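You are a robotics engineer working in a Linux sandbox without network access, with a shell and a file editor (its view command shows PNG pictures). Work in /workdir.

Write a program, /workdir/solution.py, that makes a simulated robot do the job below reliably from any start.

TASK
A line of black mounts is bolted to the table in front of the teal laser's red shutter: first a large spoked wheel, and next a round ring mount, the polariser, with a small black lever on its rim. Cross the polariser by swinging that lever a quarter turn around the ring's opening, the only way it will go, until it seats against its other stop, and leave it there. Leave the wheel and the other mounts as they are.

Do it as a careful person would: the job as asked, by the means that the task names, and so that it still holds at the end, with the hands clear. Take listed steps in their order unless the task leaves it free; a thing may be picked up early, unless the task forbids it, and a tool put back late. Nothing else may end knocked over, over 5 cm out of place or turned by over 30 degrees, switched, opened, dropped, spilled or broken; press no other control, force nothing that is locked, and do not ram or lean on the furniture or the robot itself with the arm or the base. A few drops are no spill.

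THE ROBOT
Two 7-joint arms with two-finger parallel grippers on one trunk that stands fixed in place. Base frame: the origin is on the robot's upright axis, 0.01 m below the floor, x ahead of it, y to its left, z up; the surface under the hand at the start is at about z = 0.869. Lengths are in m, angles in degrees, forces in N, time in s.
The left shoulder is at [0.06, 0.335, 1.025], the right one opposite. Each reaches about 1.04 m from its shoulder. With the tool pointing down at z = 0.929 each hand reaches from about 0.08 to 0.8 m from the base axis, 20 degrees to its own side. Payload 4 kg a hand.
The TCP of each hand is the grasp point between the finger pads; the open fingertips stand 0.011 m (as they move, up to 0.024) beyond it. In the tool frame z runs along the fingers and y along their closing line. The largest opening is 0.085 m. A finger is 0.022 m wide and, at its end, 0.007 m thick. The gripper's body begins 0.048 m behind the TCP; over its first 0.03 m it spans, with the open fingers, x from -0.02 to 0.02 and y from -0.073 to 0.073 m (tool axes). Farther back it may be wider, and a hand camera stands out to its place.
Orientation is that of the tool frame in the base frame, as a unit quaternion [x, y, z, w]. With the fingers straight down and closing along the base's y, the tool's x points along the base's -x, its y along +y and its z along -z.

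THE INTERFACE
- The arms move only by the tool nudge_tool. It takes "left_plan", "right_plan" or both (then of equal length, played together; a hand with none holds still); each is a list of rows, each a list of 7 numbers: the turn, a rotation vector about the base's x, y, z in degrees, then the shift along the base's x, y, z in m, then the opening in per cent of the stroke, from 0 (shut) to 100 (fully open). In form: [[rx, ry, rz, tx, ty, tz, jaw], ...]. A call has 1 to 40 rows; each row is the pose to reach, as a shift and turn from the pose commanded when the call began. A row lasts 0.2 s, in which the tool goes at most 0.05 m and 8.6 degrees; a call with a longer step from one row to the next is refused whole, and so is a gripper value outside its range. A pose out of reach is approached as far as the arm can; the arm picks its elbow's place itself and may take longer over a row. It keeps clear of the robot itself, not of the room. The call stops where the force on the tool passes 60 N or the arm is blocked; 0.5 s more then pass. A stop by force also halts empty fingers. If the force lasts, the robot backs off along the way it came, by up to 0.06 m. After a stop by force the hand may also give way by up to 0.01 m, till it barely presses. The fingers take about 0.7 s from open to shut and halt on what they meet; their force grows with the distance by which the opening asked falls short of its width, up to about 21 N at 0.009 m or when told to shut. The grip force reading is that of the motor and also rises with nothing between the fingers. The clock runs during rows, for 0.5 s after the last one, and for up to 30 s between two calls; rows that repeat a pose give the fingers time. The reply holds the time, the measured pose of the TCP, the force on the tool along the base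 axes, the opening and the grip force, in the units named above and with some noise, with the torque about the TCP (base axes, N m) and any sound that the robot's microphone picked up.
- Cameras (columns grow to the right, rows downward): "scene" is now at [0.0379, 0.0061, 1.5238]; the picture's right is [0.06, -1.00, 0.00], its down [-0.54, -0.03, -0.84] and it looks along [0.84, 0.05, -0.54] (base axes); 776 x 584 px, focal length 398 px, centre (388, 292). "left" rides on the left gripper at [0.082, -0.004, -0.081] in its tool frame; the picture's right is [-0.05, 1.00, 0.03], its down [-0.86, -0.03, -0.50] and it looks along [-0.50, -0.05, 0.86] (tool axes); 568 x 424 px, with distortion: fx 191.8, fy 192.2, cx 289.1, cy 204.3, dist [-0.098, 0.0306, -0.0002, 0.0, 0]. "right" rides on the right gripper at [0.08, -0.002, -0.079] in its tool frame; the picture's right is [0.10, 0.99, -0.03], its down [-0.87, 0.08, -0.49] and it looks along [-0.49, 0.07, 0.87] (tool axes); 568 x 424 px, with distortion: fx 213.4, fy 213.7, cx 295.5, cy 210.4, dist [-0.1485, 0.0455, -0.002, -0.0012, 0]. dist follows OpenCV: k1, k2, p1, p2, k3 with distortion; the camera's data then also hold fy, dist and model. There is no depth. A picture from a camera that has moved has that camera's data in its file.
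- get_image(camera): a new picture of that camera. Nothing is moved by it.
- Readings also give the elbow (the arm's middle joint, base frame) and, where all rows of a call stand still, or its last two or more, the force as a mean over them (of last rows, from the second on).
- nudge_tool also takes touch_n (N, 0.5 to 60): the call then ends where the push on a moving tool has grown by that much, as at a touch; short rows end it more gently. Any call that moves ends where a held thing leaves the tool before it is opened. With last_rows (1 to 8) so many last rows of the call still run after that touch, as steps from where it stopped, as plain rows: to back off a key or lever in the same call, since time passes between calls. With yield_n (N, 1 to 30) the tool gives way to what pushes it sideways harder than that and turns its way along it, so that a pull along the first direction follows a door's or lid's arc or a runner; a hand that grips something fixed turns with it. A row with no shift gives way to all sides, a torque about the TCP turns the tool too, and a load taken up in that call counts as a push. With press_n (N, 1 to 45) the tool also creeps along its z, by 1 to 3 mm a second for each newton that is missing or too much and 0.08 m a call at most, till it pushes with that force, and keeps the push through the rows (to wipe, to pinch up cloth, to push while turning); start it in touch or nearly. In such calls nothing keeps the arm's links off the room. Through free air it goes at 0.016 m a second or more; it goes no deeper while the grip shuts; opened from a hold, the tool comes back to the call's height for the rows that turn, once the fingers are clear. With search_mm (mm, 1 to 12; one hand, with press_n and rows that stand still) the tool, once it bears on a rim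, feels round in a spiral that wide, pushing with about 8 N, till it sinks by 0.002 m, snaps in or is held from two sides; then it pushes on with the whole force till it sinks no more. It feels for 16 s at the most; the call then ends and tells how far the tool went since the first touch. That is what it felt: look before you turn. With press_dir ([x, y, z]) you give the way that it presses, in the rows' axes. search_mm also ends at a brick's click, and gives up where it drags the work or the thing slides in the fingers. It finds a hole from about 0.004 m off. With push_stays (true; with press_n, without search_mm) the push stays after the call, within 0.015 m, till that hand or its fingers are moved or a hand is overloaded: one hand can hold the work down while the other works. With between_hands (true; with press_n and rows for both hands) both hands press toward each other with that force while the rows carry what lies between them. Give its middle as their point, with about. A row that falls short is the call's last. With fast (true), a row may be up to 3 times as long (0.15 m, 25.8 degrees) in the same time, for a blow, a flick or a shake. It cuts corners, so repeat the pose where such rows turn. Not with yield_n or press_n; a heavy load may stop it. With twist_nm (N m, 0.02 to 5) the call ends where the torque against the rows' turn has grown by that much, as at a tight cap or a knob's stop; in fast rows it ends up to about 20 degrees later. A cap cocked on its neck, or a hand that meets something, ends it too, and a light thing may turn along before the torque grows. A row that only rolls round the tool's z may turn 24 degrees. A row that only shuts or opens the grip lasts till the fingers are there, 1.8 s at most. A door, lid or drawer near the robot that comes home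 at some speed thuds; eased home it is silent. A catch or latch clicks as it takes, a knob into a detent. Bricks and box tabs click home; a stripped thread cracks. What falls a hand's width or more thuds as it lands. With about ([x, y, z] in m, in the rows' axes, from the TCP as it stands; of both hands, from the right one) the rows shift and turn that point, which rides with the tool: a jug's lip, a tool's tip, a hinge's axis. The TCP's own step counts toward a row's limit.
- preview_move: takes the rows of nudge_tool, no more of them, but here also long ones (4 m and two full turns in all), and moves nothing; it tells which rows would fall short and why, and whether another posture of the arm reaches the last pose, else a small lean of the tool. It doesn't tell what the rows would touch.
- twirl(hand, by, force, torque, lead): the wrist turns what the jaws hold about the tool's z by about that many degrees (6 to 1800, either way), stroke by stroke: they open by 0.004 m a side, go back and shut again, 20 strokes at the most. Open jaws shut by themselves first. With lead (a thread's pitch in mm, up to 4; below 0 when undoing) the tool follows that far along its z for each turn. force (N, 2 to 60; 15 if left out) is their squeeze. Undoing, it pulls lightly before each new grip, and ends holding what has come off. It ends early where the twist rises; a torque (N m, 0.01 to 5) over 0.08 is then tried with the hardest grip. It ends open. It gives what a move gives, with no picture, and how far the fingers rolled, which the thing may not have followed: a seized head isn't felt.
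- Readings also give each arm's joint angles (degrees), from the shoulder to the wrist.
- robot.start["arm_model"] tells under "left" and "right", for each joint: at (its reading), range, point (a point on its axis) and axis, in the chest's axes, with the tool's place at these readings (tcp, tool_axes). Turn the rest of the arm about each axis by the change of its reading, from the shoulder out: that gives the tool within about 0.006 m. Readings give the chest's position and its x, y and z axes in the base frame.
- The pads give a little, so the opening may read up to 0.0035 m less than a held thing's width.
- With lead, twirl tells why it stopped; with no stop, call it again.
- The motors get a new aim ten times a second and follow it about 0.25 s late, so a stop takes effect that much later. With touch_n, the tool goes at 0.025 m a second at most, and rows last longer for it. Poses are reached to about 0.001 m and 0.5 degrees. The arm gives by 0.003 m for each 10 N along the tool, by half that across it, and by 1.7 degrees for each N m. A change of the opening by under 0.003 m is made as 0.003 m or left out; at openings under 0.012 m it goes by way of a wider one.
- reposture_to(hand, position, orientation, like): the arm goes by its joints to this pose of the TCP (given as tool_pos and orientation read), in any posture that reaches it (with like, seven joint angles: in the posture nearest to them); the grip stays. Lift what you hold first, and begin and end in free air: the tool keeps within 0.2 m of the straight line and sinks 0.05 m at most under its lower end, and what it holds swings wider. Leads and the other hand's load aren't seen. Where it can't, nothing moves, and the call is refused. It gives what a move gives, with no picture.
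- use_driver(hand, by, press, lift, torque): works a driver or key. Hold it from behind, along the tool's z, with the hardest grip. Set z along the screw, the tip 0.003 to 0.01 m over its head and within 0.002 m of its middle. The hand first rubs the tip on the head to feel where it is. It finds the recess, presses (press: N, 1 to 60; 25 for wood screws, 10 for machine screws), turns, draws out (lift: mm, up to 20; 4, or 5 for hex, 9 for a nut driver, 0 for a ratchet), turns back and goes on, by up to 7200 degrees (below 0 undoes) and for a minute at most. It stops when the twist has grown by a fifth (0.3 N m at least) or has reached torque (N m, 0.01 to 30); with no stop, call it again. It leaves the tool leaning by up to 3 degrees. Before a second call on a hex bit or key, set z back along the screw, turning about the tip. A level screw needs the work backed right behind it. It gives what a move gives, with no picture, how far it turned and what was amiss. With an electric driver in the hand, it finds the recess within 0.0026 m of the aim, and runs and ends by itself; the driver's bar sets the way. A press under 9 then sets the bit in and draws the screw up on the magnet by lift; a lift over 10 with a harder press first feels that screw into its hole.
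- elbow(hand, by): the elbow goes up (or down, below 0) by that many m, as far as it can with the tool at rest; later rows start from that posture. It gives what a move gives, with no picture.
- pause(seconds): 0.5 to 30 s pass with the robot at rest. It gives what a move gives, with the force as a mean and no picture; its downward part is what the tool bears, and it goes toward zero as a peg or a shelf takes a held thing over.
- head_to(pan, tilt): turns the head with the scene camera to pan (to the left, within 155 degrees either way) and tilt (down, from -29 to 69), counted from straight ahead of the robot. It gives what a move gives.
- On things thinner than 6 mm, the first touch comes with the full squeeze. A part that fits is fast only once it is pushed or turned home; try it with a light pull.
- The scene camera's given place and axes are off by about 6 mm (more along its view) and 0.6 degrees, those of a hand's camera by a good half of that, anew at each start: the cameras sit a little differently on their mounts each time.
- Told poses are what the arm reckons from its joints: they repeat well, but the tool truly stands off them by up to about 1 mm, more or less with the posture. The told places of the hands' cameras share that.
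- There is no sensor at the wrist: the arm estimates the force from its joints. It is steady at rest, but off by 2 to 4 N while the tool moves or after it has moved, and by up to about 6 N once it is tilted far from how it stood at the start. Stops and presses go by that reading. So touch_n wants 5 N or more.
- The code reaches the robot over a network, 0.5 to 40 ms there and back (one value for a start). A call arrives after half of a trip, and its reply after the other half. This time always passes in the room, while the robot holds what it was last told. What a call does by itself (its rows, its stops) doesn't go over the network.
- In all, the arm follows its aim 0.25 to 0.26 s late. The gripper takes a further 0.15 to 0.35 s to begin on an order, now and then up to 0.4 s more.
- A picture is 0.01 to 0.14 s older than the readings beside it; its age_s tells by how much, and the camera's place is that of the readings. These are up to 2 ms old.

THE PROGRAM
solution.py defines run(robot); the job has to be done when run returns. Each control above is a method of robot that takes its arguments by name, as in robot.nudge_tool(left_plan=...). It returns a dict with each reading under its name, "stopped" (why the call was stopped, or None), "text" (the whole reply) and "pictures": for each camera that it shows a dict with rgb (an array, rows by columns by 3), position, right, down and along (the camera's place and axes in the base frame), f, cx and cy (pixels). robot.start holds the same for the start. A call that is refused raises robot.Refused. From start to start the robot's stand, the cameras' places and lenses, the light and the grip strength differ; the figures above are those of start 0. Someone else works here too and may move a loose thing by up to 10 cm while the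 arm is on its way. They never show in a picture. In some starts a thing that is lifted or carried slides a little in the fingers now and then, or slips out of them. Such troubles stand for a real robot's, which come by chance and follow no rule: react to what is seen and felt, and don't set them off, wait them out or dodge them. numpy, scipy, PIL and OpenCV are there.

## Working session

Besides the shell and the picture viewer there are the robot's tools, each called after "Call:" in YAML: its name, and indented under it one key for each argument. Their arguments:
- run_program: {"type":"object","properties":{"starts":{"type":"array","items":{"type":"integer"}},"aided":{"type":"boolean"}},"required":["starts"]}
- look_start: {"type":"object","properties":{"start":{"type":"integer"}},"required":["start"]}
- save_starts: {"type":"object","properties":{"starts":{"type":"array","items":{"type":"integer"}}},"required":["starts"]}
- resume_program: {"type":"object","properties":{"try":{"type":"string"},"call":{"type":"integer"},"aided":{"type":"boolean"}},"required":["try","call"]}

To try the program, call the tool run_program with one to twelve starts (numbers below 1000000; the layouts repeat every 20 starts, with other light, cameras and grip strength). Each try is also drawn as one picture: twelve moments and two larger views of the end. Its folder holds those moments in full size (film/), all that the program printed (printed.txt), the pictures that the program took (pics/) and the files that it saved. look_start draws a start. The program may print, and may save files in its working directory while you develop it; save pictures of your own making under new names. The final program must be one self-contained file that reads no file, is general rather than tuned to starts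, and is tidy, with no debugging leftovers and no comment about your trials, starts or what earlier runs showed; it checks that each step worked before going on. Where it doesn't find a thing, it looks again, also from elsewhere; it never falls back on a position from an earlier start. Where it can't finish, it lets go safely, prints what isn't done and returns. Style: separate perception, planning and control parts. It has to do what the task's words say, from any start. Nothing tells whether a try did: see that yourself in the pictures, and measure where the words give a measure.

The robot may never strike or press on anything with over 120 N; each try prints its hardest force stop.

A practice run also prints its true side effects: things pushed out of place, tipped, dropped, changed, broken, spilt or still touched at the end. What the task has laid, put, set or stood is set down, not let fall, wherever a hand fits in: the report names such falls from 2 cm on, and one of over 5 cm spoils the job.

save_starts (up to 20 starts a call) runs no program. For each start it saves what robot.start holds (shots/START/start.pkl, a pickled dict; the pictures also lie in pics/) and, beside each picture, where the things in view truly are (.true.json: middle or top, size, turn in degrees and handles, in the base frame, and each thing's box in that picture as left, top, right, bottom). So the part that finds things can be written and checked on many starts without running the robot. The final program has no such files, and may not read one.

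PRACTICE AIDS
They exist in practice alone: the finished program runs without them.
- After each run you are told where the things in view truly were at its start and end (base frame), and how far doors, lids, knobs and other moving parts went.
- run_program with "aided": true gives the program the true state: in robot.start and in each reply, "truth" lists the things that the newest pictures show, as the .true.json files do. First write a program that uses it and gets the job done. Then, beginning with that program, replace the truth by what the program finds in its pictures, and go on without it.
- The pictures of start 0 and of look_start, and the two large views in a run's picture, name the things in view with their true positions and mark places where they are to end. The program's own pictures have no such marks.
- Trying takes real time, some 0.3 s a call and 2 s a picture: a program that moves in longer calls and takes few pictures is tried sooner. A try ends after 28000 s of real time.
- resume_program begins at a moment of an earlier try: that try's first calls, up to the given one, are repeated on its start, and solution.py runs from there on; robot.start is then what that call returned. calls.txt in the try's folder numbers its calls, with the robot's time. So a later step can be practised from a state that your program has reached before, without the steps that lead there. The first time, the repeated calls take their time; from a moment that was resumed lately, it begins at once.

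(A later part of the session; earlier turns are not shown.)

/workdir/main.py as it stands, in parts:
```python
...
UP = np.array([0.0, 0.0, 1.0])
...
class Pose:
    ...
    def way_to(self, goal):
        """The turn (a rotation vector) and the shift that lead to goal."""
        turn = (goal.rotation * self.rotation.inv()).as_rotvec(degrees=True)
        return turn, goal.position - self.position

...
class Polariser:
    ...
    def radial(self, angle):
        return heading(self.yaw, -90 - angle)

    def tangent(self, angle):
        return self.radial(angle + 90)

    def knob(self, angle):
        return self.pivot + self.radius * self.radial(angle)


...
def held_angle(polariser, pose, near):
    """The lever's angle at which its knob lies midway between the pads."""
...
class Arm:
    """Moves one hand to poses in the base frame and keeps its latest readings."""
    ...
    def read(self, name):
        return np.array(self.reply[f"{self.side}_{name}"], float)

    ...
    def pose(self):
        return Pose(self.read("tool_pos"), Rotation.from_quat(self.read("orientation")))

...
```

```bash
cd /workdir && cmp main.py solution.py && echo same && wc -l solution.py && cat solution.py
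```

```text
same
663 solution.py
"""Cross the polariser: swing its lever from upright to its stop on the robot's side.

The red shutter on the teal laser tells where the line of mounts runs. A drawn model of the
polariser is matched to pictures from the right hand's camera. The hand takes the lever's knob
at a slant, so that a pad bears behind it, and turns with it until the stop is felt.
Lengths are in m and angles in degrees unless a comment says otherwise.
"""
import copy
import itertools
from contextlib import suppress
from dataclasses import dataclass, replace

import cv2
import numpy as np
from scipy.ndimage import map_coordinates
from scipy.spatial.transform import Rotation

UP = np.array([0.0, 0.0, 1.0])
CROSSED = 90.0


class Trouble(Exception):
    """A step did not work."""


# ----------------------------------------------------------------------------- geometry

def unit(vector):
    return vector / np.linalg.norm(vector)


def heading(yaw, dip=0.0):
    """Unit vector that points yaw to the left of straight ahead and dip below level."""
    yaw, dip = np.radians([yaw, dip])
    return np.array([np.cos(dip) * np.cos(yaw), np.cos(dip) * np.sin(yaw), -np.sin(dip)])


@dataclass
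class Pose:
    """Place and orientation of a tool."""
    position: np.ndarray
    rotation: Rotation

    def point(self, in_tool):
        return self.position + self.rotation.apply(in_tool)

    def shifted(self, shift):
        return Pose(self.position + shift, self.rotation)

    def backed(self, distance):
        return Pose(self.point([0, 0, -distance]), self.rotation)

    def rolled(self, angle):
        return Pose(self.position, self.rotation * Rotation.from_euler("z", angle, degrees=True))

    def way_to(self, goal):
        """The turn (a rotation vector) and the shift that lead to goal."""
        turn = (goal.rotation * self.rotation.inv()).as_rotvec(degrees=True)
        return turn, goal.position - self.position

    def toward(self, goal, share):
        turn, shift = self.way_to(goal)
        return Pose(self.position + share * shift,
                    Rotation.from_rotvec(share * turn, degrees=True) * self.rotation)

    def gap_to(self, goal):
        """About how far any part of the gripper is from its place at goal."""
        turn, shift = np.linalg.norm(self.way_to(goal), axis=1)
        return shift + 0.1 * np.radians(turn)


@dataclass
class Polariser:
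    pivot: np.ndarray       # middle of the ring
    yaw: float = 0.0        # heading of the ring's plane
    radius: float = 0.057   # from the pivot to the middle of the knob
    angle: float = 0.0      # of the lever, from upright toward the robot

    @property
    def axis(self):
        """Along the beam, toward the laser."""
        return heading(self.yaw + 90)

    def radial(self, angle):
        return heading(self.yaw, -90 - angle)

    def tangent(self, angle):
        return self.radial(angle + 90)

    def knob(self, angle):
        return self.pivot + self.radius * self.radial(angle)


def box(xs, ys, zs):
    return np.array(list(itertools.product(xs, ys, zs)), float)


def rod(radius, y, zs):
    """Points on the end circles of an upright cylinder."""
    turn = np.linspace(0, 2 * np.pi, 32, endpoint=False)
    return np.vstack([np.c_[radius * np.cos(turn), y + radius * np.sin(turn), np.full(32, z)]
                      for z in zs])


def disc(radius, ys):
    """Points on the end circles of a cylinder around the beam."""
    return rod(radius, 0, ys)[:, [0, 2, 1]]


# --------------------------------------------------------------------------- perception

# Convex parts from back to front, each with its brightness relative to the table. They are in
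# mm from the pivot for a lever of MODEL_RADIUS: x away from the robot, y toward the laser, z up.
MODEL_RADIUS = 57.0
MOUNT_PARTS = [
    (box((-15, 15), (-28, 50), (-95, -84.5)), 0.5),       # foot
    (rod(4.2, 36, (-84.5, -81)), 1.7),                    # far bolt
    (rod(12, 11, (-84.5, -52)), 0.35),                    # post holder
    (rod(12, 11, (-52,)), 0.7),                           # its top
    (rod(4.2, -14, (-84.5, -81)), 1.7),                   # near bolt
    (box((-29.5, 29.5), (6, 15.5), (-29.5, 29.5)), 0.7),  # plate
    (box((-29.5, 29.5), (6,), (-29.5, 29.5)), 0.6),       # its face
    (disc(22.3, (-4.4, 4.4)), 2.3),                       # ring
    (disc(22.3, (-4.4,)), 1.6),                           # its face
    (disc(10, (-4.4,)), 1.0),                             # its opening
]
LEVER_PARTS = [
    (rod(2.4, 0, (22.3, 48)), 1.0),                       # stem
    (rod(5.3, 0, (48, 66)), 0.3),                         # knob
    (rod(5.3, 0, (66,)), 0.7),                            # its end
]
KNOB_WIDTH = 11.0 / MODEL_RADIUS  # as a share of the lever's radius

# In the tool frame of the open hand: the fingers' light edge strips, and the room they hide.
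FINGER_STRIPS = [box((0.011,), (side * 0.0446, side * 0.0496), (-0.0265, 0.0085))
                 for side in (-1, 1)]
FINGER_BULKS = [box((-0.015, 0.015), (side * 0.039, side * 0.075), (-0.045, 0.014))
                for side in (-1, 1)]
SUBPIXELS = 4
LEAST_LIKENESS = 0.45


class View:
    """A picture with its camera; tool is the pose of the hand that carries the camera."""

    def __init__(self, picture, tool=None):
        self.tool = tool
        self.rgb = np.asarray(picture["rgb"], np.float32)
        self.grey = cv2.GaussianBlur(self.rgb.mean(axis=2), (0, 0), 0.8)
        self.position = np.array(picture["position"], float)
        self.axes = np.array([picture[name] for name in ("right", "down", "along")], float)
        self.focal = np.array([picture["f"], picture.get("fy", picture["f"])], float)
        self.centre = np.array([picture["cx"], picture["cy"]], float)
        self.dist = np.array(picture.get("dist", np.zeros(5)), float)

    def distort(self, flat):
        k1, k2, p1, p2, k3 = self.dist
        x, y = flat[..., 0], flat[..., 1]
        r2 = x * x + y * y
        gain = 1 + r2 * (k1 + r2 * (k2 + r2 * k3))
        return np.stack([x * gain + 2 * p1 * x * y + p2 * (r2 + 2 * x * x),
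                         y * gain + 2 * p2 * x * y + p1 * (r2 + 2 * y * y)], axis=-1)

    def project(self, points):
        seen = (points - self.position) @ self.axes.T
        flat = seen[..., :2] / np.maximum(seen[..., 2:], 0.01)
        return self.centre + self.focal * self.distort(np.clip(flat, -3, 3))

    def ray(self, pixel):
        flat = wanted = (pixel - self.centre) / self.focal
        for _ in range(30):
            flat = flat + 0.5 * (wanted - self.distort(flat))
        return unit(np.append(flat, 1) @ self.axes)

    def remounted(self, offset):
        """The same view with the camera moved on its hand by offset (tool axes)."""
        view = copy.copy(self)
        view.position = self.position + self.tool.rotation.apply(offset)
        return view

    def clutter(self):
        """Mask of the fingers and of white surfaces, which the model does not explain."""
        white = (self.grey > 0.75 * np.percentile(self.grey, 97)).astype(np.uint8)
        mask = cv2.dilate(cv2.erode(white, np.ones((3, 3))), np.ones((9, 9)))
        for bulk in FINGER_BULKS:
            outline = self.project(self.tool.point(bulk)).astype(np.int32)
            cv2.fillConvexPoly(mask, cv2.convexHull(outline), 1)
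        return mask > 0


class Patch:
    """The window of a view around some convex parts, for comparing it with drawings of them."""

    def __init__(self, view, parts, margin, ignore=None):
        pixels = view.project(np.vstack(parts))
        size = view.grey.shape[::-1]
        self.view = view
        self.corner = np.clip(pixels.min(axis=0) - margin, 0, size).astype(int)
        far = np.clip(pixels.max(axis=0) + margin, 0, size).astype(int)
        window = np.s_[self.corner[1]:far[1], self.corner[0]:far[0]]
        grey = view.grey[window]
        self.used = np.ones(grey.shape, bool) if ignore is None else ~ignore[window]
        if self.used.sum() < 100:
            raise Trouble("the camera does not show the place that was aimed at")
        self.values = grey[self.used] / max(np.median(grey[self.used]), 1.0)

    def draw(self, parts, shades):
        """Soft drawing of the parts; shades holds the background's brightness, then theirs."""
        rows, columns = self.used.shape
        canvas = np.full((rows * SUBPIXELS, columns * SUBPIXELS), shades[0], np.float32)
        for part, shade in zip(parts, shades[1:]):
            pixels = (self.view.project(part) - self.corner + 0.5) * SUBPIXELS - 0.5
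            outline = cv2.convexHull(np.round(16 * pixels).astype(np.int32))
            cv2.fillConvexPoly(canvas, outline, float(shade), shift=4)
        small = cv2.resize(canvas, (columns, rows), interpolation=cv2.INTER_AREA)
        return cv2.GaussianBlur(small, (0, 0), 1.2)

    def best_shades(self, parts):
        each = np.eye(len(parts) + 1)
        cover = np.array([self.draw(parts, shades)[self.used] for shades in each])
        return 1 + np.linalg.solve(cover @ cover.T + each, cover @ (self.values - 1))

    def misfit(self, parts, shades):
        return self.draw(parts, shades)[self.used] - self.values

    def likeness(self, parts, shades):
        drawing = tone(self.draw(parts, shades)[self.used])
        return float(np.nan_to_num(np.corrcoef(drawing, tone(self.values))[0, 1]))


def tone(brightness):
    """Relative brightness on a scale where black and bright parts count about alike."""
    return np.log(np.clip(brightness, 0.3, 2.5)).astype(np.float32)


def model_of(polariser):
    """The polariser's parts in the base frame, and their usual shades."""
    place = Rotation.from_euler("z", polariser.yaw, degrees=True)
    swung = place * Rotation.from_euler("y", -polariser.angle, degrees=True)
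    turned = [place.apply(points) for points, _ in MOUNT_PARTS]
    turned += [swung.apply(points) for points, _ in LEVER_PARTS]
    parts = [polariser.pivot + points * polariser.radius / MODEL_RADIUS for points in turned]
    return parts, [1.0] + [shade for _, shade in MOUNT_PARTS + LEVER_PARTS]


def fit_drawing(patches, parts_of, values, probes, rounds=12):
    """Robust Gauss-Newton: the values for which parts_of(values) matches the patches best."""
    def misfit(trial, shades):
        parts = parts_of(trial)
        return np.concatenate([patch.misfit(parts, own) for patch, own in zip(patches, shades)])

    for _ in range(rounds):
        shades = [patch.best_shades(parts_of(values)) for patch in patches]
        error = misfit(values, shades)
        slopes = np.array([(misfit(values + probe, shades) - misfit(values - probe, shades)) / 2
                           for probe in np.diag(probes)])
        weighted = slopes / (1 + (error / 0.5) ** 2)
        step = np.linalg.solve(weighted @ slopes.T + 0.01 * np.eye(len(values)), weighted @ error)
        values = values - 1.2 * step * probes
    return values


def camera_offset(views):
    """How far the hand's camera sits off its told place, from the fingers in its pictures."""
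    view = copy.copy(views[0])
    view.grey = np.median([other.grey for other in views], axis=0)

    def strips(offset):
        return [view.tool.point(strip - offset) for strip in FINGER_STRIPS]

    def contrast(offset):
        total = 0.0
        for inner_root, inner_tip, outer_root, _ in strips(offset):
            across = np.multiply.outer([-0.7, 0.5, 1.7], outer_root - inner_root)
            pixels = view.project(np.linspace(inner_root, inner_tip, 12)[:, None] + across)
            inner, middle, outer = np.log(8 + map_coordinates(view.grey, pixels.T[::-1], order=1))
            total += np.sum(middle - np.maximum(inner, outer))
        return total

    rough = max(box(*[np.linspace(-0.014, 0.014, 15)] * 3), key=contrast)
    patches = [Patch(view, [strip], 8) for strip in strips(rough)]
    offset = fit_drawing(patches, strips, rough, np.full(3, 0.0003))
    if min(patch.likeness(strips(offset), [1.0, 2.5, 2.5]) for patch in patches) < 0.25:
        raise Trouble("the fingers were not made out in the hand's pictures")
    return offset


def shutter_rays(view):
    """Rays through the red spots that have teal beside them."""
    cast = np.median((view.rgb + 1) / (view.rgb.mean(axis=2, keepdims=True) + 1), axis=(0, 1))
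    smooth = cv2.GaussianBlur(view.rgb / cast, (0, 0), 0.8)
    hue, saturation, value = cv2.split(cv2.cvtColor(smooth / 255, cv2.COLOR_RGB2HSV))
    red = ((hue < 14) | (hue > 340)) & (saturation > 0.4) & (value > 0.2)
    teal = (abs(hue - 190) < 18) & (saturation > 0.3) & (value > 0.1)
    reach = int(0.14 * view.focal[0])
    teal_share = cv2.blur(teal.astype(np.float32), (reach, reach))
    _, _, stats, spots = cv2.connectedComponentsWithStats(red.astype(np.uint8))
    return [view.ray(spot) for spot, area in zip(spots[1:], stats[1:, cv2.CC_STAT_AREA])
            if area >= 5 and teal_share[int(spot[1]), int(spot[0])] > 0.04]


def find_shutter(first, second):
    """The place where two views agree on the laser's shutter, or None."""
    best, least_gap = None, 0.04
    for a, b in itertools.product(shutter_rays(first), shutter_rays(second)):
        ranges = np.linalg.lstsq(np.c_[a, -b], second.position - first.position, rcond=None)[0]
        on_a, on_b = first.position + ranges[0] * a, second.position + ranges[1] * b
        gap = np.linalg.norm(on_a - on_b)
        if gap < least_gap and 0.2 < ranges.min() and ranges.max() < 1.6:
            best, least_gap = (on_a + on_b) / 2, gap
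    return best


def search_polariser(views, around):
    """The best match of the model in all views within a hand's length of around, or None."""
    spread = [np.arange(-half, half, 0.003) for half in (0.1, 0.1, 0.05)]
    places = around + box(*spread)
    best, best_score = None, LEAST_LIKENESS
    scenes = []
    for view in views:
        clutter = view.clutter()
        table = cv2.medianBlur(np.where(clutter, np.percentile(view.grey, 30), view.grey)
                               .astype(np.uint8), 101)
        scene = np.where(clutter, np.float32(0), tone(view.grey / np.maximum(table, 1)))
        scenes.append((view, scene, view.project(places) - view.project(around)))
    for radius in (0.048, 0.053, 0.058, 0.064, 0.071):
        parts, shades = model_of(Polariser(around, radius=radius))
        scores = np.zeros(len(places))
        for view, scene, shifts in scenes:
            patch = Patch(view, parts, 3)
            match = cv2.matchTemplate(scene, tone(patch.draw(parts, shades)), cv2.TM_CCOEFF_NORMED)
            scores += map_coordinates(match, (patch.corner + shifts).T[::-1], order=1) / len(views)
        if scores.max() > best_score:
            best, best_score = Polariser(places[scores.argmax()], radius=radius), scores.max()
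    return best


def patches_around(views, polariser):
    """Patches that hold the mount and the whole sweep of its lever."""
    parts = [part for angle in (-10, 45, 100)
             for part in model_of(replace(polariser, angle=angle))[0]]
    return [Patch(view, parts, 8, view.clutter()) for view in views]


def likeness(patches, polariser):
    model = model_of(polariser)
    return np.mean([patch.likeness(*model) for patch in patches])


def read_lever(views, polariser):
    """The polariser with its lever at the angle that the views show."""
    patches = patches_around(views, polariser)
    trials = [replace(polariser, angle=angle) for angle in np.arange(-10.0, 101.0)]
    return max(trials, key=lambda trial: likeness(patches, trial))


def measure_polariser(views, rough):
    """Fit the place, heading, size and lever angle of a polariser that is known roughly."""
    def polariser_of(values):
        return Polariser(values[:3], values[3], values[4], rough.angle)

    rough = read_lever(views, rough)
    patches = patches_around(views, rough)
    values = fit_drawing(patches, lambda trial: model_of(polariser_of(trial))[0],
                         np.r_[rough.pivot, rough.yaw, rough.radius],
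                         np.array([0.0004, 0.0004, 0.0004, 0.8, 0.0004]))
    polariser = read_lever(views, polariser_of(values))
    if likeness(patches, polariser) < LEAST_LIKENESS:
        raise Trouble("what was found does not look like the polariser")
    return polariser


# ----------------------------------------------------------------------------- planning

LEFT_REST = (0.36, 0.42)                        # out of the way of the right arm and the head
REACHING_POSTURE = [0, 20, 0, 105, 45, -40, -40]  # elbow up, with room for the wrist to roll
SURVEYS = [((0.62, -0.22), 25, 5), ((0.60, -0.05), 35, 20), ((0.58, -0.35), 30, -10)]
ALONG_BEAM = (0.31, 0.23, 0.39, 0.47)           # distances from the shutter to look at in turn
CLOSE_LOOKS = [(45, 10, 40), (40, 14, -60), (55, 12, 0)]  # yaw, dip and roll of the hand
KNOB_DEPTH = 0.012                              # of the held knob beyond the TCP
STAND_OFF = 0.04


def attitude(yaw, dip, roll=0.0):
    """Fingers along heading(yaw, dip), the camera on top and then rolled to the right."""
    return Rotation.from_euler("ZYZ", [yaw, 90 + dip, 180 + roll], degrees=True)


def search_poses(around):
    """Two poses well above the mounts that show a place from either side."""
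    return [Pose(around - 0.18 * heading(yaw) + 0.12 * UP, attitude(yaw, 12, roll))
            for yaw, roll in ((35, -35), (48, 20))]


def close_poses(polariser, looks):
    """Poses just short of the lever and above it."""
    target = np.append(polariser.knob(polariser.angle / 3)[:2], polariser.knob(0)[2] + 0.005)
    return [Pose(target, attitude(polariser.yaw + yaw, dip, roll)).backed(0.07)
            for yaw, dip, roll in looks]


def grip_pose(polariser, slant, angle):
    """Hold on the knob from the ring's free side, with the pads flat along the lever."""
    along = heading(polariser.yaw + slant, np.interp(angle, (0, CROSSED), (14, 24)))
    radial = polariser.radial(angle)
    outward = unit(radial - (radial @ along) * along)
    rotation = Rotation.from_matrix(np.c_[outward, np.cross(along, outward), along])
    return Pose(polariser.knob(angle) + 0.001 * radial, rotation).backed(KNOB_DEPTH)


def choose_slant(polariser, start):
    """The greatest slant in reach: the greater it is, the more squarely the pad pushes."""
    arm = start["arm_model"]["right"]
    shoulder, elbow, wrist = np.array(arm["point"])[[1, 3, 5]]
    reach = np.linalg.norm(elbow - shoulder) + np.linalg.norm(wrist - elbow) - 0.015
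    hand = np.linalg.norm(arm["tcp"] - wrist)
    shoulder = start["chest position"] + shoulder @ np.array(start["chest axes"])
    for slant in range(62, 20, -1):
        pose = grip_pose(polariser, slant, polariser.angle)
        if np.linalg.norm(pose.backed(hand).position - shoulder) < reach:
            return slant
    raise Trouble("the lever is out of reach")


def held_angle(polariser, pose, near):
    """The lever's angle at which its knob lies midway between the pads."""
    closing = pose.rotation.apply([0, 1, 0])
    angle = near
    for _ in range(4):
        off = (pose.position - polariser.knob(angle)) @ closing
        angle += np.degrees(off / (polariser.radius * polariser.tangent(angle) @ closing))
    return angle


# ------------------------------------------------------------------------------ control

OPEN, AJAR, SHUT = 100, 45, 0
JAW_STROKE = 0.085
FULL_BITE = 0.009     # the fingers squeeze hardest when asked this far under a thing's width
SQUEEZE = 30.0        # N; in a harder grip the knob cannot turn between the pads
STROKE = 5.0          # of the lever in one call
ROLL_AHEAD = -2.0     # of the hand on the knob, so that the pads' twist helps the swing
MOST_PUSH = 45.0      # N
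MOST_LEAN = 0.012
RESTING_LEAD = 0.022  # a call that ends with the aim much farther ahead counts as blocked
STALLS_IN_MOTION = 2  # strokes without headway that tell of the stop
STALLS_FROM_REST = 7  # the same where the push still has to build up
NEAR_STOP = CROSSED - 5
ATTEMPTS = 3


class Arm:
    """Moves one hand to poses in the base frame and keeps its latest readings."""

    def __init__(self, robot, side):
        self.robot, self.side, self.reply = robot, side, robot.start
        self.aim = self.pose
        self.jaw = OPEN

    def read(self, name):
        return np.array(self.reply[f"{self.side}_{name}"], float)

    @property
    def pose(self):
        return Pose(self.read("tool_pos"), Rotation.from_quat(self.read("orientation")))

    def follow(self, poses, **options):
        rows = [[*np.concatenate(self.aim.way_to(pose)), self.jaw] for pose in poses]
        self.reply = self.robot.nudge_tool(**{f"{self.side}_plan": rows}, **options)
        if self.reply["stopped"]:
            self.aim = self.pose
            raise Trouble(self.reply["stopped"])
        self.aim = poses[-1]

    def glide(self, goal, pace=0.03, **options):
        """Go straight toward goal, by about pace in a row."""
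        turn, shift = np.linalg.norm(self.aim.way_to(goal), axis=1)
        count = min(int(max(shift / pace, turn / 6.3)) + 1, 40)
        self.follow([self.aim.toward(goal, (row + 1) / count) for row in range(count)], **options)

    def move(self, goal, pace=0.03, slack=0.006, **options):
        """Glide through free air, make up for a miss once, and check the arrival."""
        for _ in range(2):
            self.glide(goal, pace, **options)
            if self.pose.gap_to(goal) < 0.0025:
                return
            self.aim = self.pose
        if self.pose.gap_to(goal) > slack:
            raise Trouble(f"the {self.side} hand fell short of its pose")

    def reposture(self, goal):
        self.reply = self.robot.reposture_to(
            hand=self.side, position=list(goal.position),
            orientation=list(goal.rotation.as_quat()), like=REACHING_POSTURE)
        if self.reply["stopped"]:
            self.aim = self.pose
            raise Trouble(self.reply["stopped"])
        self.aim = goal

    def raise_elbow(self):
        """As far as it will go: a high elbow leaves the wrist room to roll."""
        with suppress(self.robot.Refused):
            self.reply = self.robot.elbow(hand=self.side, by=0.15)

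    def set_jaw(self, jaw):
        self.jaw = jaw
        self.follow([self.aim])

    def ease_grip(self, force):
        """Lessen the squeeze of the shut fingers to about force (N), if it is well above that."""
        share = force / max(self.read("finger_force"), force)
        if share < 0.8:
            self.set_jaw(OPEN * (self.read("gripper_width") - share * FULL_BITE) / JAW_STROKE)

    def look(self):
        return View(self.robot.get_image(camera=self.side)["pictures"][self.side], self.pose)

    def look_from(self, poses):
        views = []
        for pose in poses:
            self.move(pose, slack=0.06)
            views.append(self.look())
        return views


def locate_shutter(robot, arm):
    """Look with the head and the hand, from several places if need be."""
    height = arm.pose.position[2]
    for place, yaw, pan in SURVEYS:
        try:
            arm.reposture(Pose(np.append(place, height), attitude(yaw, 10)))
        except robot.Refused:
            continue
        robot.head_to(pan=pan, tilt=32)
        scene = View(robot.get_image(camera="scene")["pictures"]["scene"])
        shutter = find_shutter(scene, arm.look())
        if shutter is not None and height - 0.35 < shutter[2] < height:
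            return shutter
    raise Trouble("the laser's shutter was not found")


def locate_polariser(arm, shutter):
    """Search along the beam, then measure from close by. Gives the camera's offset too."""
    for distance in ALONG_BEAM:
        around = shutter + [-0.03, -distance, -0.05]
        try:
            views = arm.look_from(search_poses(around))
            rough = search_polariser(views, around)
            if rough is None:
                continue
            views += arm.look_from(close_poses(rough, CLOSE_LOOKS))
            offset = camera_offset(views)
            views = [view.remounted(offset) for view in views]
            rough = search_polariser(views, rough.pivot)
            if rough is not None:
                return measure_polariser(views, rough), offset
        except Trouble as trouble:
            print(f"Looking again: {trouble}.")
            arm.move(arm.aim.shifted(0.03 * UP))
    raise Trouble("the polariser was not found")


def take_knob(arm, polariser, slant):
    grip = grip_pose(polariser, slant, np.clip(polariser.angle, 0, CROSSED))
    before = grip.backed(STAND_OFF)
    arm.jaw = AJAR
    arm.move(before.shifted((polariser.knob(0)[2] + 0.02 - before.position[2]) * UP))
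    arm.raise_elbow()
    arm.move(before, 0.015)
    arm.move(grip, 0.005, touch_n=10)
    arm.set_jaw(SHUT)
    if not 0.7 < arm.read("gripper_width") / (KNOB_WIDTH * polariser.radius) < 1.5:
        raise Trouble("the fingers did not close on the knob")
    arm.ease_grip(SQUEEZE)


def push_knob(arm, pose, way, lead):
    """One stroke that aims beyond pose by lead along way. Gives the push at its height."""
    ahead, resting = pose.shifted(lead * way), pose.shifted(min(lead, RESTING_LEAD) * way)
    arm.follow([arm.aim.toward(ahead, 0.5)] + [ahead] * 3 + [resting])
    return -arm.read("contact_force") @ way * max(lead / RESTING_LEAD, 1.0)


def swing_to_stop(arm, polariser, slant):
    """Turn the held lever stroke by stroke until more push no longer moves it.

    The arm gives under a stiff lever, so the aim leads the knob along its way by what the
    strokes have fallen short so far, and leans against any drift of the fingers along the beam.
    """
    angle = held_angle(polariser, arm.pose, polariser.angle)
    lead, lean, stalls, stalls_at_stop = 0.0, 0.0, 0, STALLS_FROM_REST
    for _ in range(50):
        goal = angle + STROKE
        pose = grip_pose(polariser, slant, goal).rolled(ROLL_AHEAD).shifted(lean * polariser.axis)
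        push = push_knob(arm, pose, polariser.tangent(goal), lead)
        if arm.read("gripper_width") < 0.6 * KNOB_WIDTH * polariser.radius:
            raise Trouble("the knob slipped out of the fingers")
        gain = held_angle(polariser, arm.pose, angle) - angle
        angle += gain
        stalls = stalls + 1 if gain < 0.3 * STROKE else 0
        if gain > 0.5 * STROKE:
            stalls_at_stop = STALLS_IN_MOTION
        strained = stalls > 0 and push > MOST_PUSH
        if angle > NEAR_STOP and (strained or stalls >= stalls_at_stop):
            return
        if strained:
            raise Trouble(f"the lever sticks at {angle:.0f} degrees")
        if angle > CROSSED + 15:
            break
        _, drift = arm.pose.way_to(grip_pose(polariser, slant, angle))
        lead += np.radians(STROKE - gain) * polariser.radius
        lean = np.clip(0.8 * lean + 0.8 * drift @ polariser.axis, -MOST_LEAN, MOST_LEAN)
    raise Trouble("the lever's stop was not felt")


def let_go(arm):
    """Take off nearly all of the push, open, and draw the hand back and up."""
    strain = arm.aim.position - arm.pose.position
    arm.glide(arm.pose.shifted(strain * 0.002 / max(np.linalg.norm(strain), 0.002)), 0.008)
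    arm.set_jaw(AJAR)
    arm.move(arm.pose.backed(STAND_OFF), 0.008)
    arm.move(arm.aim.backed(0.01).shifted(0.06 * UP))
    arm.set_jaw(OPEN)


def cross_polariser(robot, arm, polariser, offset):
    """Swing the lever until its stop has been felt and it is seen to stay there."""
    for _ in range(ATTEMPTS):
        slant = choose_slant(polariser, robot.start)
        try:
            take_knob(arm, polariser, slant)
            swing_to_stop(arm, polariser, slant)
            polariser, seated = replace(polariser, angle=CROSSED), True
        except (Trouble, robot.Refused) as trouble:
            print(f"Letting go to look again: {trouble}.")
            seated = False
        let_go(arm)
        views = arm.look_from(close_poses(polariser, CLOSE_LOOKS))
        polariser = measure_polariser([view.remounted(offset) for view in views], polariser)
        if seated and polariser.angle > NEAR_STOP:
            return polariser.angle
    raise Trouble(f"the lever stands at {polariser.angle:.0f} degrees and may not be seated")


def withdraw(arm):
    if arm.jaw != OPEN:
        let_go(arm)
    arm.move(arm.aim.backed(0.05).shifted(0.06 * UP))


def run(robot):
    arm, idle = Arm(robot, "right"), Arm(robot, "left")
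    try:
        idle.move(Pose(np.append(LEFT_REST, idle.pose.position[2]), idle.pose.rotation))
        polariser, offset = locate_polariser(arm, locate_shutter(robot, arm))
        angle = cross_polariser(robot, arm, polariser, offset)
        print(f"The polariser is crossed: its lever is on the stop, seen at {angle:.0f} degrees.")
    except (Trouble, robot.Refused) as trouble:
        print(f"Crossing the polariser is not done: {trouble}.")
    try:
        withdraw(arm)
    except (Trouble, robot.Refused) as trouble:
        print(f"The hand could not be drawn clear: {trouble}.")
```

```bash
cd /workdir && ls runs/026_start9101 && cat runs/026_start9101/calls.txt | cut -c1-220 && cat runs/026_start9101/printed.txt
```

```text
calls.txt
film
film.png
pics
printed.txt
solution.py
1 3.2 s nudge_tool
2 12.1 s reposture_to
3 13.4 s head_to
4 13.4 s get_image
5 13.4 s get_image
6 15.4 s nudge_tool
7 15.4 s get_image
8 18.0 s nudge_tool
9 18.0 s get_image
10 20.7 s nudge_tool
11 20.7 s get_image
12 25.2 s nudge_tool
13 25.2 s get_image
14 27.7 s nudge_tool
15 27.7 s get_image
16 32.5 s nudge_tool
17 33.3 s elbow
18 34.0 s nudge_tool
19 36.3 s nudge_tool
20 38.6 s nudge_tool
21 39.8 s nudge_tool
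22 41.3 s nudge_tool
23 42.8 s nudge_tool
24 44.3 s nudge_tool
25 45.8 s nudge_tool
26 47.4 s nudge_tool
27 48.9 s nudge_tool
28 50.4 s nudge_tool
29 51.9 s nudge_tool
30 53.4 s nudge_tool
31 54.9 s nudge_tool
32 56.4 s nudge_tool
33 58.0 s nudge_tool
34 59.5 s nudge_tool
35 60.6 s nudge_tool
36 61.4 s nudge_tool
37 63.6 s nudge_tool
38 65.2 s nudge_tool
39 65.9 s nudge_tool
40 67.2 s nudge_tool
41 68.5 s nudge_tool
42 72.0 s nudge_tool
43 72.0 s get_image
44 75.7 s nudge_tool
45 75.7 s get_image
46 78.3 s nudge_tool
47 78.3 s get_image
48 81.6 s nudge_tool
49 82.4 s elbow
50 83.3 s nudge_tool
51 85.6 s nudge_tool
52 87.1 s nudge_tool
53 88.3 s nudge_tool
54 90.6 s nudge_tool
55 92.1 s nudge_tool
56 93.6 s nudge_tool
57 95.2 s nudge_tool
58 96.7 s nudge_tool
59 98.2 s nudge_tool
60 99.7 s nudge_tool
61 101.2 s nudge_tool
62 102.7 s nudge_tool
63 104.2 s nudge_tool
64 105.8 s nudge_tool
65 107.3 s nudge_tool
66 108.0 s nudge_tool
67 110.9 s nudge_tool
68 112.4 s nudge_tool
69 113.5 s nudge_tool
70 115.0 s nudge_tool
71 120.5 s nudge_tool
72 120.6 s get_image
73 124.4 s nudge_tool
74 124.5 s get_image
75 127.0 s nudge_tool
76 127.0 s get_image
77 129.4 s nudge_tool
Letting go to look again: stopped in row 4 (right hand): the force on the tool passed its limit at 62 N (the readings are from after the stop); the commanded pose is now the measured one.
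The polariser is crossed: its lever is on the stop, seen at 91 degrees.
```

View /workdir/runs/026_start9101/film.png

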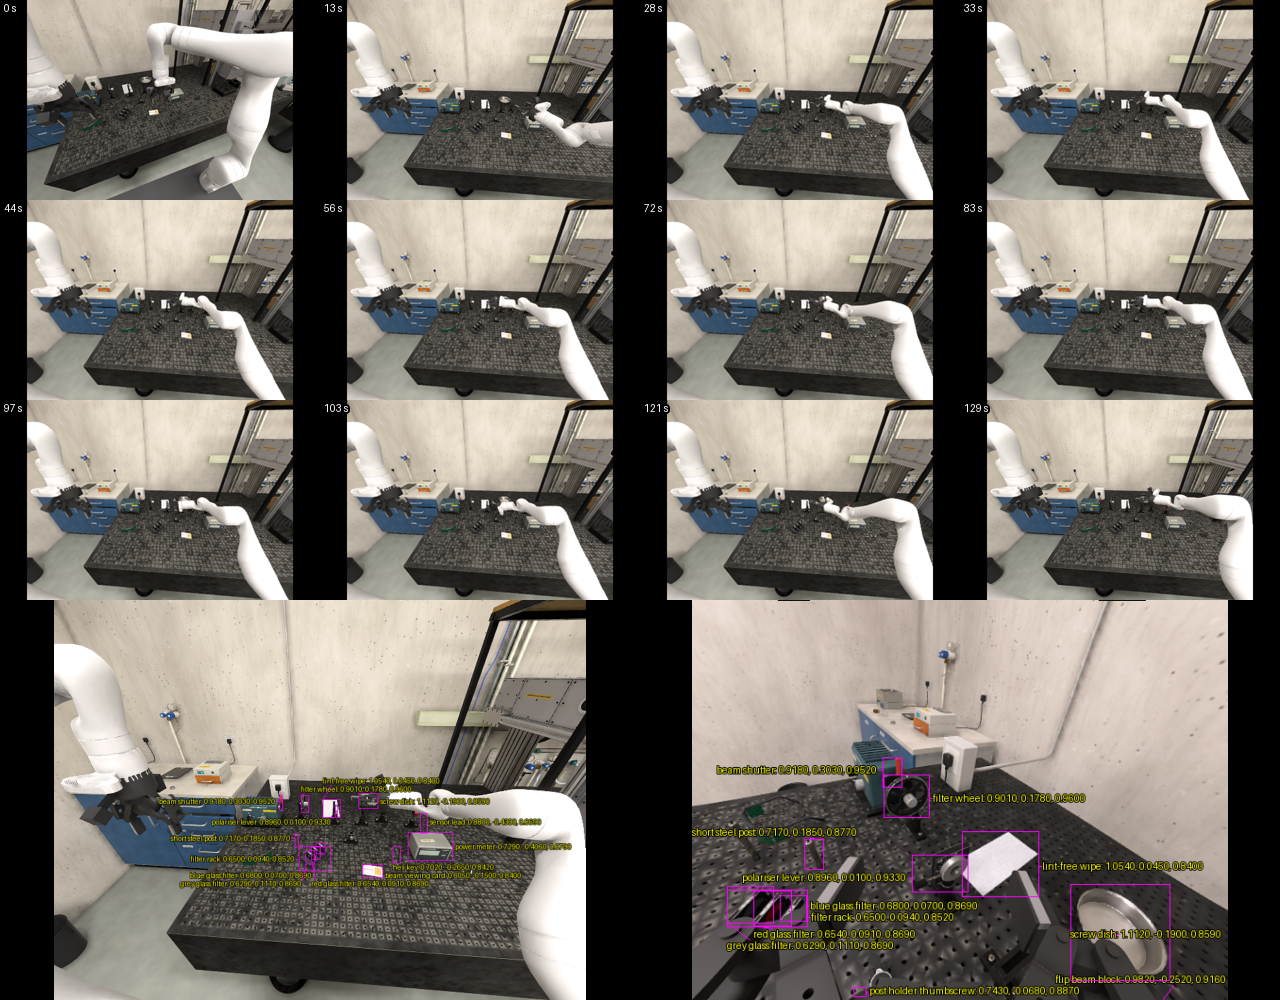

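```bash
cd /workdir && cat inject3.py; echo ------; cat inject4.py; ls runs/026_start9101/pics runs/026_start9101/film; ls runs | tail -20
```

```text
# ---- fault injection
_swing, _held, _slant = swing_to_stop, held_angle, choose_slant
STATE = dict(cuts=CUTS)
def held_angle(p, pose, near):
    a = _held(p, pose, near)
    if STATE['cuts'] and a > STATE['cuts'][0]:
        STATE['cuts'].pop(0)
        raise Trouble('injected at %.0f' % a)
    return a
def choose_slant(p, start): return min(_slant(p, start), SLANT)
def swing_to_stop(arm, p, slant):
    print('swing from', p.angle, 'slant', slant, 'width', arm.read('gripper_width'))
    f = arm.follow
    def follow(poses, **k):
        f(poses, **k)
        a = _held(p, arm.pose, _held(p, arm.pose, 45))
        print('%.0f/%.0fN/%.0f' % (a, -arm.read('contact_force') @ p.tangent(a), 1000 * arm.pose.rotation.inv().apply(p.knob(a) - arm.pose.position)[2]), end=' ')
    arm.follow = follow
    try: _swing(arm, p, slant)
    finally:
        del arm.follow; print()
------


# ---- diagnosis
np.set_printoptions(suppress=True, linewidth=220, precision=1)
_take = take_knob
def take_knob(arm, p, slant):
    t = [t for t in arm.robot.start['truth'] if 'polar' in t['name']][0]
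    h = np.array(t['handles'][0]); L = h[2] - t['pivot'][2]
    T = Polariser(h - L * UP, np.degrees(np.arctan2(t['axis'][0], -t['axis'][1])), L)
    print('err', (p.pivot - T.pivot) * 1000, round(p.yaw - T.yaw, 1), round((p.radius - L) * 1000, 1), p.angle, 'slant', slant)
    n = [0]
    def follow(poses, **k):
        Arm.follow(arm, poses, **k)
        n[0] += 1
        if n[0] > 12: return
        a = held_angle(T, arm.pose, 10)
        B = np.array([T.tangent(a), T.radial(a), T.axis])
        turn, shift = arm.pose.way_to(arm.aim)
        print('%.0f' % a, 'F', B @ arm.read('contact_force'), 'knob', arm.pose.rotation.inv().apply(T.knob(a) - arm.pose.position) * 1000, 'lag', B @ shift * 1000, 'w%.1f' % (arm.read('gripper_width') * 1000), arm.read('joint angles')[[2, 3]])
    arm.follow = follow
    _take(arm, p, slant)
runs/026_start9101/film:
00_0s.png
01_13s.png
02_28s.png
03_33s.png
04_44s.png
05_56s.png
06_72s.png
07_83s.png
08_97s.png
09_103s.png
10_121s.png
11_129s.png

runs/026_start9101/pics:
000_left.json
000_left.png
000_right.json
000_right.png
000_scene.json
000_scene.png
005_scene.json
005_scene.png
006_right.json
006_right.png
008_right.json
008_right.png
010_right.json
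010_right.png
013_right.json
013_right.png
015_right.json
015_right.png
018_right.json
018_right.png
053_right.json
053_right.png
055_right.json
055_right.png
058_right.json
058_right.png
089_right.json
089_right.png
091_right.json
091_right.png
094_right.json
094_right.png
025_start7705
025_start7708
025_start7709
025_start7711
025_start7712
025_start7714
025_start7716
025_start7718
025_start7725
026_start0
026_start9101
026_start9103
026_start9104
026_start9106
026_start9107
026_start9110
026_start9113
026_start9115
026_start9117
026_start9119
```

```bash
cd /workdir && cat > inject5.py <<'EOF'


# ---- diagnosis
np.set_printoptions(suppress=True, linewidth=260, precision=1)
_take = take_knob
def take_knob(arm, p, slant):
    t = [t for t in arm.robot.start['truth'] if 'polar' in t['name']][0]
    h = np.array(t['handles'][0]); L = h[2] - t['pivot'][2]
    T = Polariser(h - L * UP, np.degrees(np.arctan2(t['axis'][0], -t['axis'][1])), L)
    print('err', (p.pivot - T.pivot) * 1000, round(p.yaw - T.yaw, 1), round((p.radius - L) * 1000, 1), p.angle, 'slant', slant, 'pivot', T.pivot * 1000, 'L', L)
    last = [p.angle]
    def follow(poses, **k):
        try:
            Arm.follow(arm, poses, **k)
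        finally:
            if arm.jaw < 30:
                a = last[0] = held_angle(T, arm.pose, last[0])
                B = np.array([T.tangent(a), T.radial(a), T.axis])
                turn, shift = arm.pose.way_to(arm.aim)
                print('%.1f' % a, 'F', B @ arm.read('contact_force'), 'M', B @ arm.read('ft_torque'), 'knob', arm.pose.rotation.inv().apply(T.knob(a) - arm.pose.position) * 1000, 'lag', B @ shift * 1000, 'w%.1f g%.0f' % (arm.read('gripper_width') * 1000, arm.read('finger_force')), np.round(arm.read('joint angles')))
    arm.follow = follow
    _take(arm, p, slant)
EOF
cat main.py inject5.py > solution.py
```

```text
(no output)
```

Call:
run_program:
  starts: [9101]
  aided: true

```text
start 9101: the program ran to its end; ended at 86 s after 52 calls; force stops 0; side effects: none; picture: runs/027_start9101/film.png
truly, at the start (base frame, m): polariser lever middle [0.905, 0.01, 0.942], turned to 0.0 degrees (shut 0.0, open 90.0); beam viewing card middle [0.605, -0.15, 0.84], turned -96.0 degrees; post holder thumbscrew middle [0.743, -0.068, 0.887], turned to 0.0 degrees (shut 0.0, open 360.0); hex key middle [0.702, -0.265, 0.842], turned -17.0 degrees; grey glass filter middle [0.629, 0.111, 0.869], turned -39.0 degrees; red glass filter middle [0.654, 0.091, 0.869], turned -39.0 degrees; blue glass filter middle [0.68, 0.07, 0.869], turned -39.0 degrees; filter rack middle [0.65, 0.094, 0.852], turned -39.0 degrees; long steel post middle [0.607, 0.256, 0.889], turned -49.0 degrees
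truly, at the end (base frame, m): polariser lever middle [0.896, 0.01, 0.933], turned to 90.0 degrees (shut 0.0, open 90.0); post holder thumbscrew middle [0.743, -0.068, 0.887], turned to 0.0 degrees (shut 0.0, open 360.0); flip beam block middle [0.982, -0.252, 0.916], turned to 90.0 degrees (shut 0.0, open 90.0); blue glass filter middle [0.68, 0.07, 0.869], turned -39.0 degrees; filter wheel middle [0.901, 0.178, 0.96], turned to 0.0 degrees (shut 0.0, open 270.0); red glass filter middle [0.654, 0.091, 0.869], turned -39.0 degrees; hex key middle [0.702, -0.265, 0.842], turned -17.0 degrees; beam viewing card middle [0.605, -0.15, 0.84], turned -96.0 degrees; filter rack middle [0.65, 0.094, 0.852], turned -39.0 degrees; grey glass filter middle [0.629, 0.111, 0.869], turned -39.0 degrees; short steel post middle [0.717, 0.185, 0.877], turned -109.0 degrees; lint-free wipe middle [1.054, 0.045, 0.84], its own corners [[0.956, 0.08, 0.84], [0.956, 0.079, 0.841], [1.142, 0.101, 0.841], [1.142, 0.101, 0.84]], 52% lying open; power meter middle [0.729, -0.406, 0.879], turned -88.0 degrees; screw dish middle [1.112, -0.19, 0.859], turned -140.0 degrees; sensor lead middle [0.88, -0.43, 0.869]; beam shutter middle [0.918, 0.303, 0.952], turned to -0.0 degrees (shut 0.0, open 70.0)
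truly, parts that move: polariser lever turns from 0 (shut) to 90 (open) degrees: 0 at the start, 0 to 90 on the way, 90 at the end; post holder thumbscrew turns from 0 (shut) to 360 (open) degrees: 0 at the start, 0 to 0 on the way, 0 at the end; meter on key slides from 0 (shut) to 1 (open) mm: -0 at the start, -0 to -0 on the way, -0 at the end; meter zero key slides from 0 (shut) to 1 (open) mm: -0 at the start, -0 to -0 on the way, -0 at the end; flip beam block turns from 0 (shut) to 90 (open) degrees: 90 at the start, 90 to 90 on the way, 90 at the end; filter wheel turns from 0 (shut) to 270 (open) degrees: 0 at the start, 0 to 0 on the way, 0 at the end; beam shutter turns from 0 (shut) to 70 (open) degrees: -0 at the start, -0 to -0 on the way, -0 at the end; laser power knob turns from 0 (shut) to 270 (open) degrees: 135 at the start, 135 to 135 on the way, 135 at the end
0.6] w11.2 g29 [  4.  73.  -5.  32. 102. -56. -71.]
14.7 F [-2.3  5.4 -0.2] M [-0.   0.1  0.5] knob [-1.3  0.  10.1] lag [-0.3  0.2 -1.6] w10.8 g28 [  4.  72.  -5.  34. 102. -56. -65.]
20.0 F [-0.8  5.7  1.2] M [-0.1  0.3  0.5] knob [-1.4 -0.  10. ] lag [-0.6  0.1 -2.6] w10.8 g27 [  4.  70.  -5.  37. 102. -55. -59.]
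25.4 F [-2.1  4.4  1.7] M [-0.1  0.3  0.5] knob [-1.4 -0.   9.6] lag [-1.1  0.3 -3.8] w10.8 g26 [  4.  69.  -5.  39. 102. -55. -52.]
30.9 F [-1.9  5.   3.1] M [0.  0.  0.4] knob [-1.4 -0.   9.7] lag [-1.8  0.3 -4.8] w10.8 g26 [  4.  69.  -5.  41. 102. -54. -45.]
36.4 F [-2.4  4.1  3.9] M [-0.   0.   0.2] knob [-1.4 -0.   9.3] lag [-2.3  0.5 -5.9] w10.8 g27 [  4.  68.  -5.  42. 103. -54. -39.]
42.1 F [-4.3  3.5  6.9] M [-0.1  0.2  0.4] knob [-1.3 -0.   9.5] lag [-3.2  0.5 -6.7] w10.8 g29 [  3.  68.  -8.  44. 105. -53. -31.]
47.7 F [-5.6  2.5  7. ] M [0.  0.4 0.4] knob [-0.9 -0.   9.7] lag [-4.   0.6 -7.1] w11.2 g28 [  3.  67.  -8.  45. 106. -52. -24.]
53.0 F [-4.   3.3  6.5] M [-0.1  0.2  0.6] knob [-0.6 -0.   9.5] lag [-4.4  0.9 -7.3] w11.2 g29 [  3.  67.  -8.  45. 106. -52. -17.]
58.6 F [-4.5  2.   5.5] M [-0.3  0.2  0.6] knob [-0.6 -0.  10. ] lag [-5.   0.6 -7.1] w10.8 g27 [  3.  66.  -8.  47. 107. -52. -10.]
64.2 F [-7.  -0.9  7. ] M [-0.1  0.4  0.5] knob [-0.3 -0.  10.2] lag [-5.6  0.5 -6.7] w10.8 g28 [  3.  66.  -8.  48. 108. -51.  -3.]
69.4 F [-6.2 -1.2  7.2] M [0.  0.4 0.7] knob [-0.1  0.  10.5] lag [-5.8  0.5 -6.1] w10.8 g28 [  3.  66.  -8.  48. 108. -51.   3.]
74.8 F [-6.5 -0.2  8. ] M [0.6 0.6 0.6] knob [ 0.2 -0.  10.5] lag [-6.1  0.6 -5.4] w10.8 g28 [  3.  66.  -8.  49. 109. -50.  10.]
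80.1 F [-7.  -2.4  5.7] M [-0.2  0.4  0.7] knob [ 0.2  0.  10.5] lag [-6.5  0.5 -4.9] w11.2 g28 [  3.  66.  -9.  49. 109. -50.  16.]
85.0 F [-6.1 -5.6  3.8] M [-0.5  0.2  0.6] knob [ 0.3 -0.  10.4] lag [-6.4  0.6 -4.6] w11.2 g30 [  3.  66.  -9.  50. 110. -49.  22.]
89.2 F [-6.  -6.8  4.4] M [0.1 0.4 0.8] knob [ 0.3  0.  10.5] lag [-5.5  0.4 -4.4] w11.2 g30 [  3.  66.  -9.  50. 110. -48.  26.]
89.4 F [-5.  -5.9  3.2] M [-0.4 -0.   1.1] knob [ 0.1 -0.  10.7] lag [-0.7  0.3 -4.1] w12.3 g42 [  3.  66.  -9.  50. 110. -48.  30.]
89.4 F [-9.2 -0.9  1.4] M [-0.4 -0.   1. ] knob [ 0.2  0.  10.7] lag [ 4.2 -0.1 -3.7] w12.7 g43 [  3.  66. -10.  50. 110. -48.  31.]
89.4 F [-6.4  2.  -0.6] M [0.3 0.4 0.5] knob [ 0.1 -0.  10.8] lag [ 1.5 -0.1 -1.3] w12.3 g41 [  3.  66.  -9.  50. 110. -48.  31.]
The polariser is crossed: its lever is on the stop, seen at 91 degrees.
```

```bash
cd /workdir && head -8 runs/027_start9101/printed.txt && cat > solution.py <<'EOF'
import numpy as np
def run(robot):
    s = robot.start
    for k in s:
        if k.startswith('right') or k in ('stopped','time'):
            print(k, s[k])
    print(s['text'][:900])
    r = robot.get_image(camera='right')
    for t in r.get('truth', []):
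        if 'polar' in t['name']: print(t)
    robot.get_image(camera='scene')
EOF
python3 -c "
from PIL import Image
ims=[Image.open(f'runs/026_start9101/pics/{n}_right.png') for n in ('013','015','018','053','055','058')]
W,H=ims[0].size
o=Image.new('RGB',(3*W,2*H))
for i,m in enumerate(ims): o.paste(m,((i%3)*W,(i//3)*H))
o.save('/tmp/m9101.png')"
```

```text
err [0.9 1.1 0.4] 0.6 -0.6 0.0 slant 62 pivot [905.  10. 933.] L 0.05699999999999994
-0.7 F [-0.3  7.2 -2.8] M [ 1.  -0.2  0.4] knob [-1.4 -0.  11.1] lag [ 0.3 -0.3  0.1] w10.8 g83 [  4.  75.  -4.  27. 103. -57. -85.]
-0.8 F [-0.   8.1 -2. ] M [0.9 0.4 0.1] knob [-1.4 -0.  11.1] lag [ 0.4 -0.3  0.1] w10.8 g29 [  4.  75.  -4.  27. 103. -57. -85.]
4.2 F [ 0.5  6.4 -2.6] M [0.2 0.1 0.5] knob [-1.2 -0.  11. ] lag [-0.1  0.1 -0. ] w11.2 g29 [  4.  74.  -4.  30. 102. -56. -77.]
9.2 F [-0.1  5.7 -2.7] M [-0.2  0.1  0.5] knob [-1.5 -0.  10.6] lag [ 0.1 -0.1 -0.6] w11.2 g29 [  4.  73.  -5.  32. 102. -56. -71.]
14.7 F [-2.3  5.4 -0.2] M [-0.   0.1  0.5] knob [-1.3  0.  10.1] lag [-0.3  0.2 -1.6] w10.8 g28 [  4.  72.  -5.  34. 102. -56. -65.]
20.0 F [-0.8  5.7  1.2] M [-0.1  0.3  0.5] knob [-1.4 -0.  10. ] lag [-0.6  0.1 -2.6] w10.8 g27 [  4.  70.  -5.  37. 102. -55. -59.]
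25.4 F [-2.1  4.4  1.7] M [-0.1  0.3  0.5] knob [-1.4 -0.   9.6] lag [-1.1  0.3 -3.8] w10.8 g26 [  4.  69.  -5.  39. 102. -55. -52.]
```

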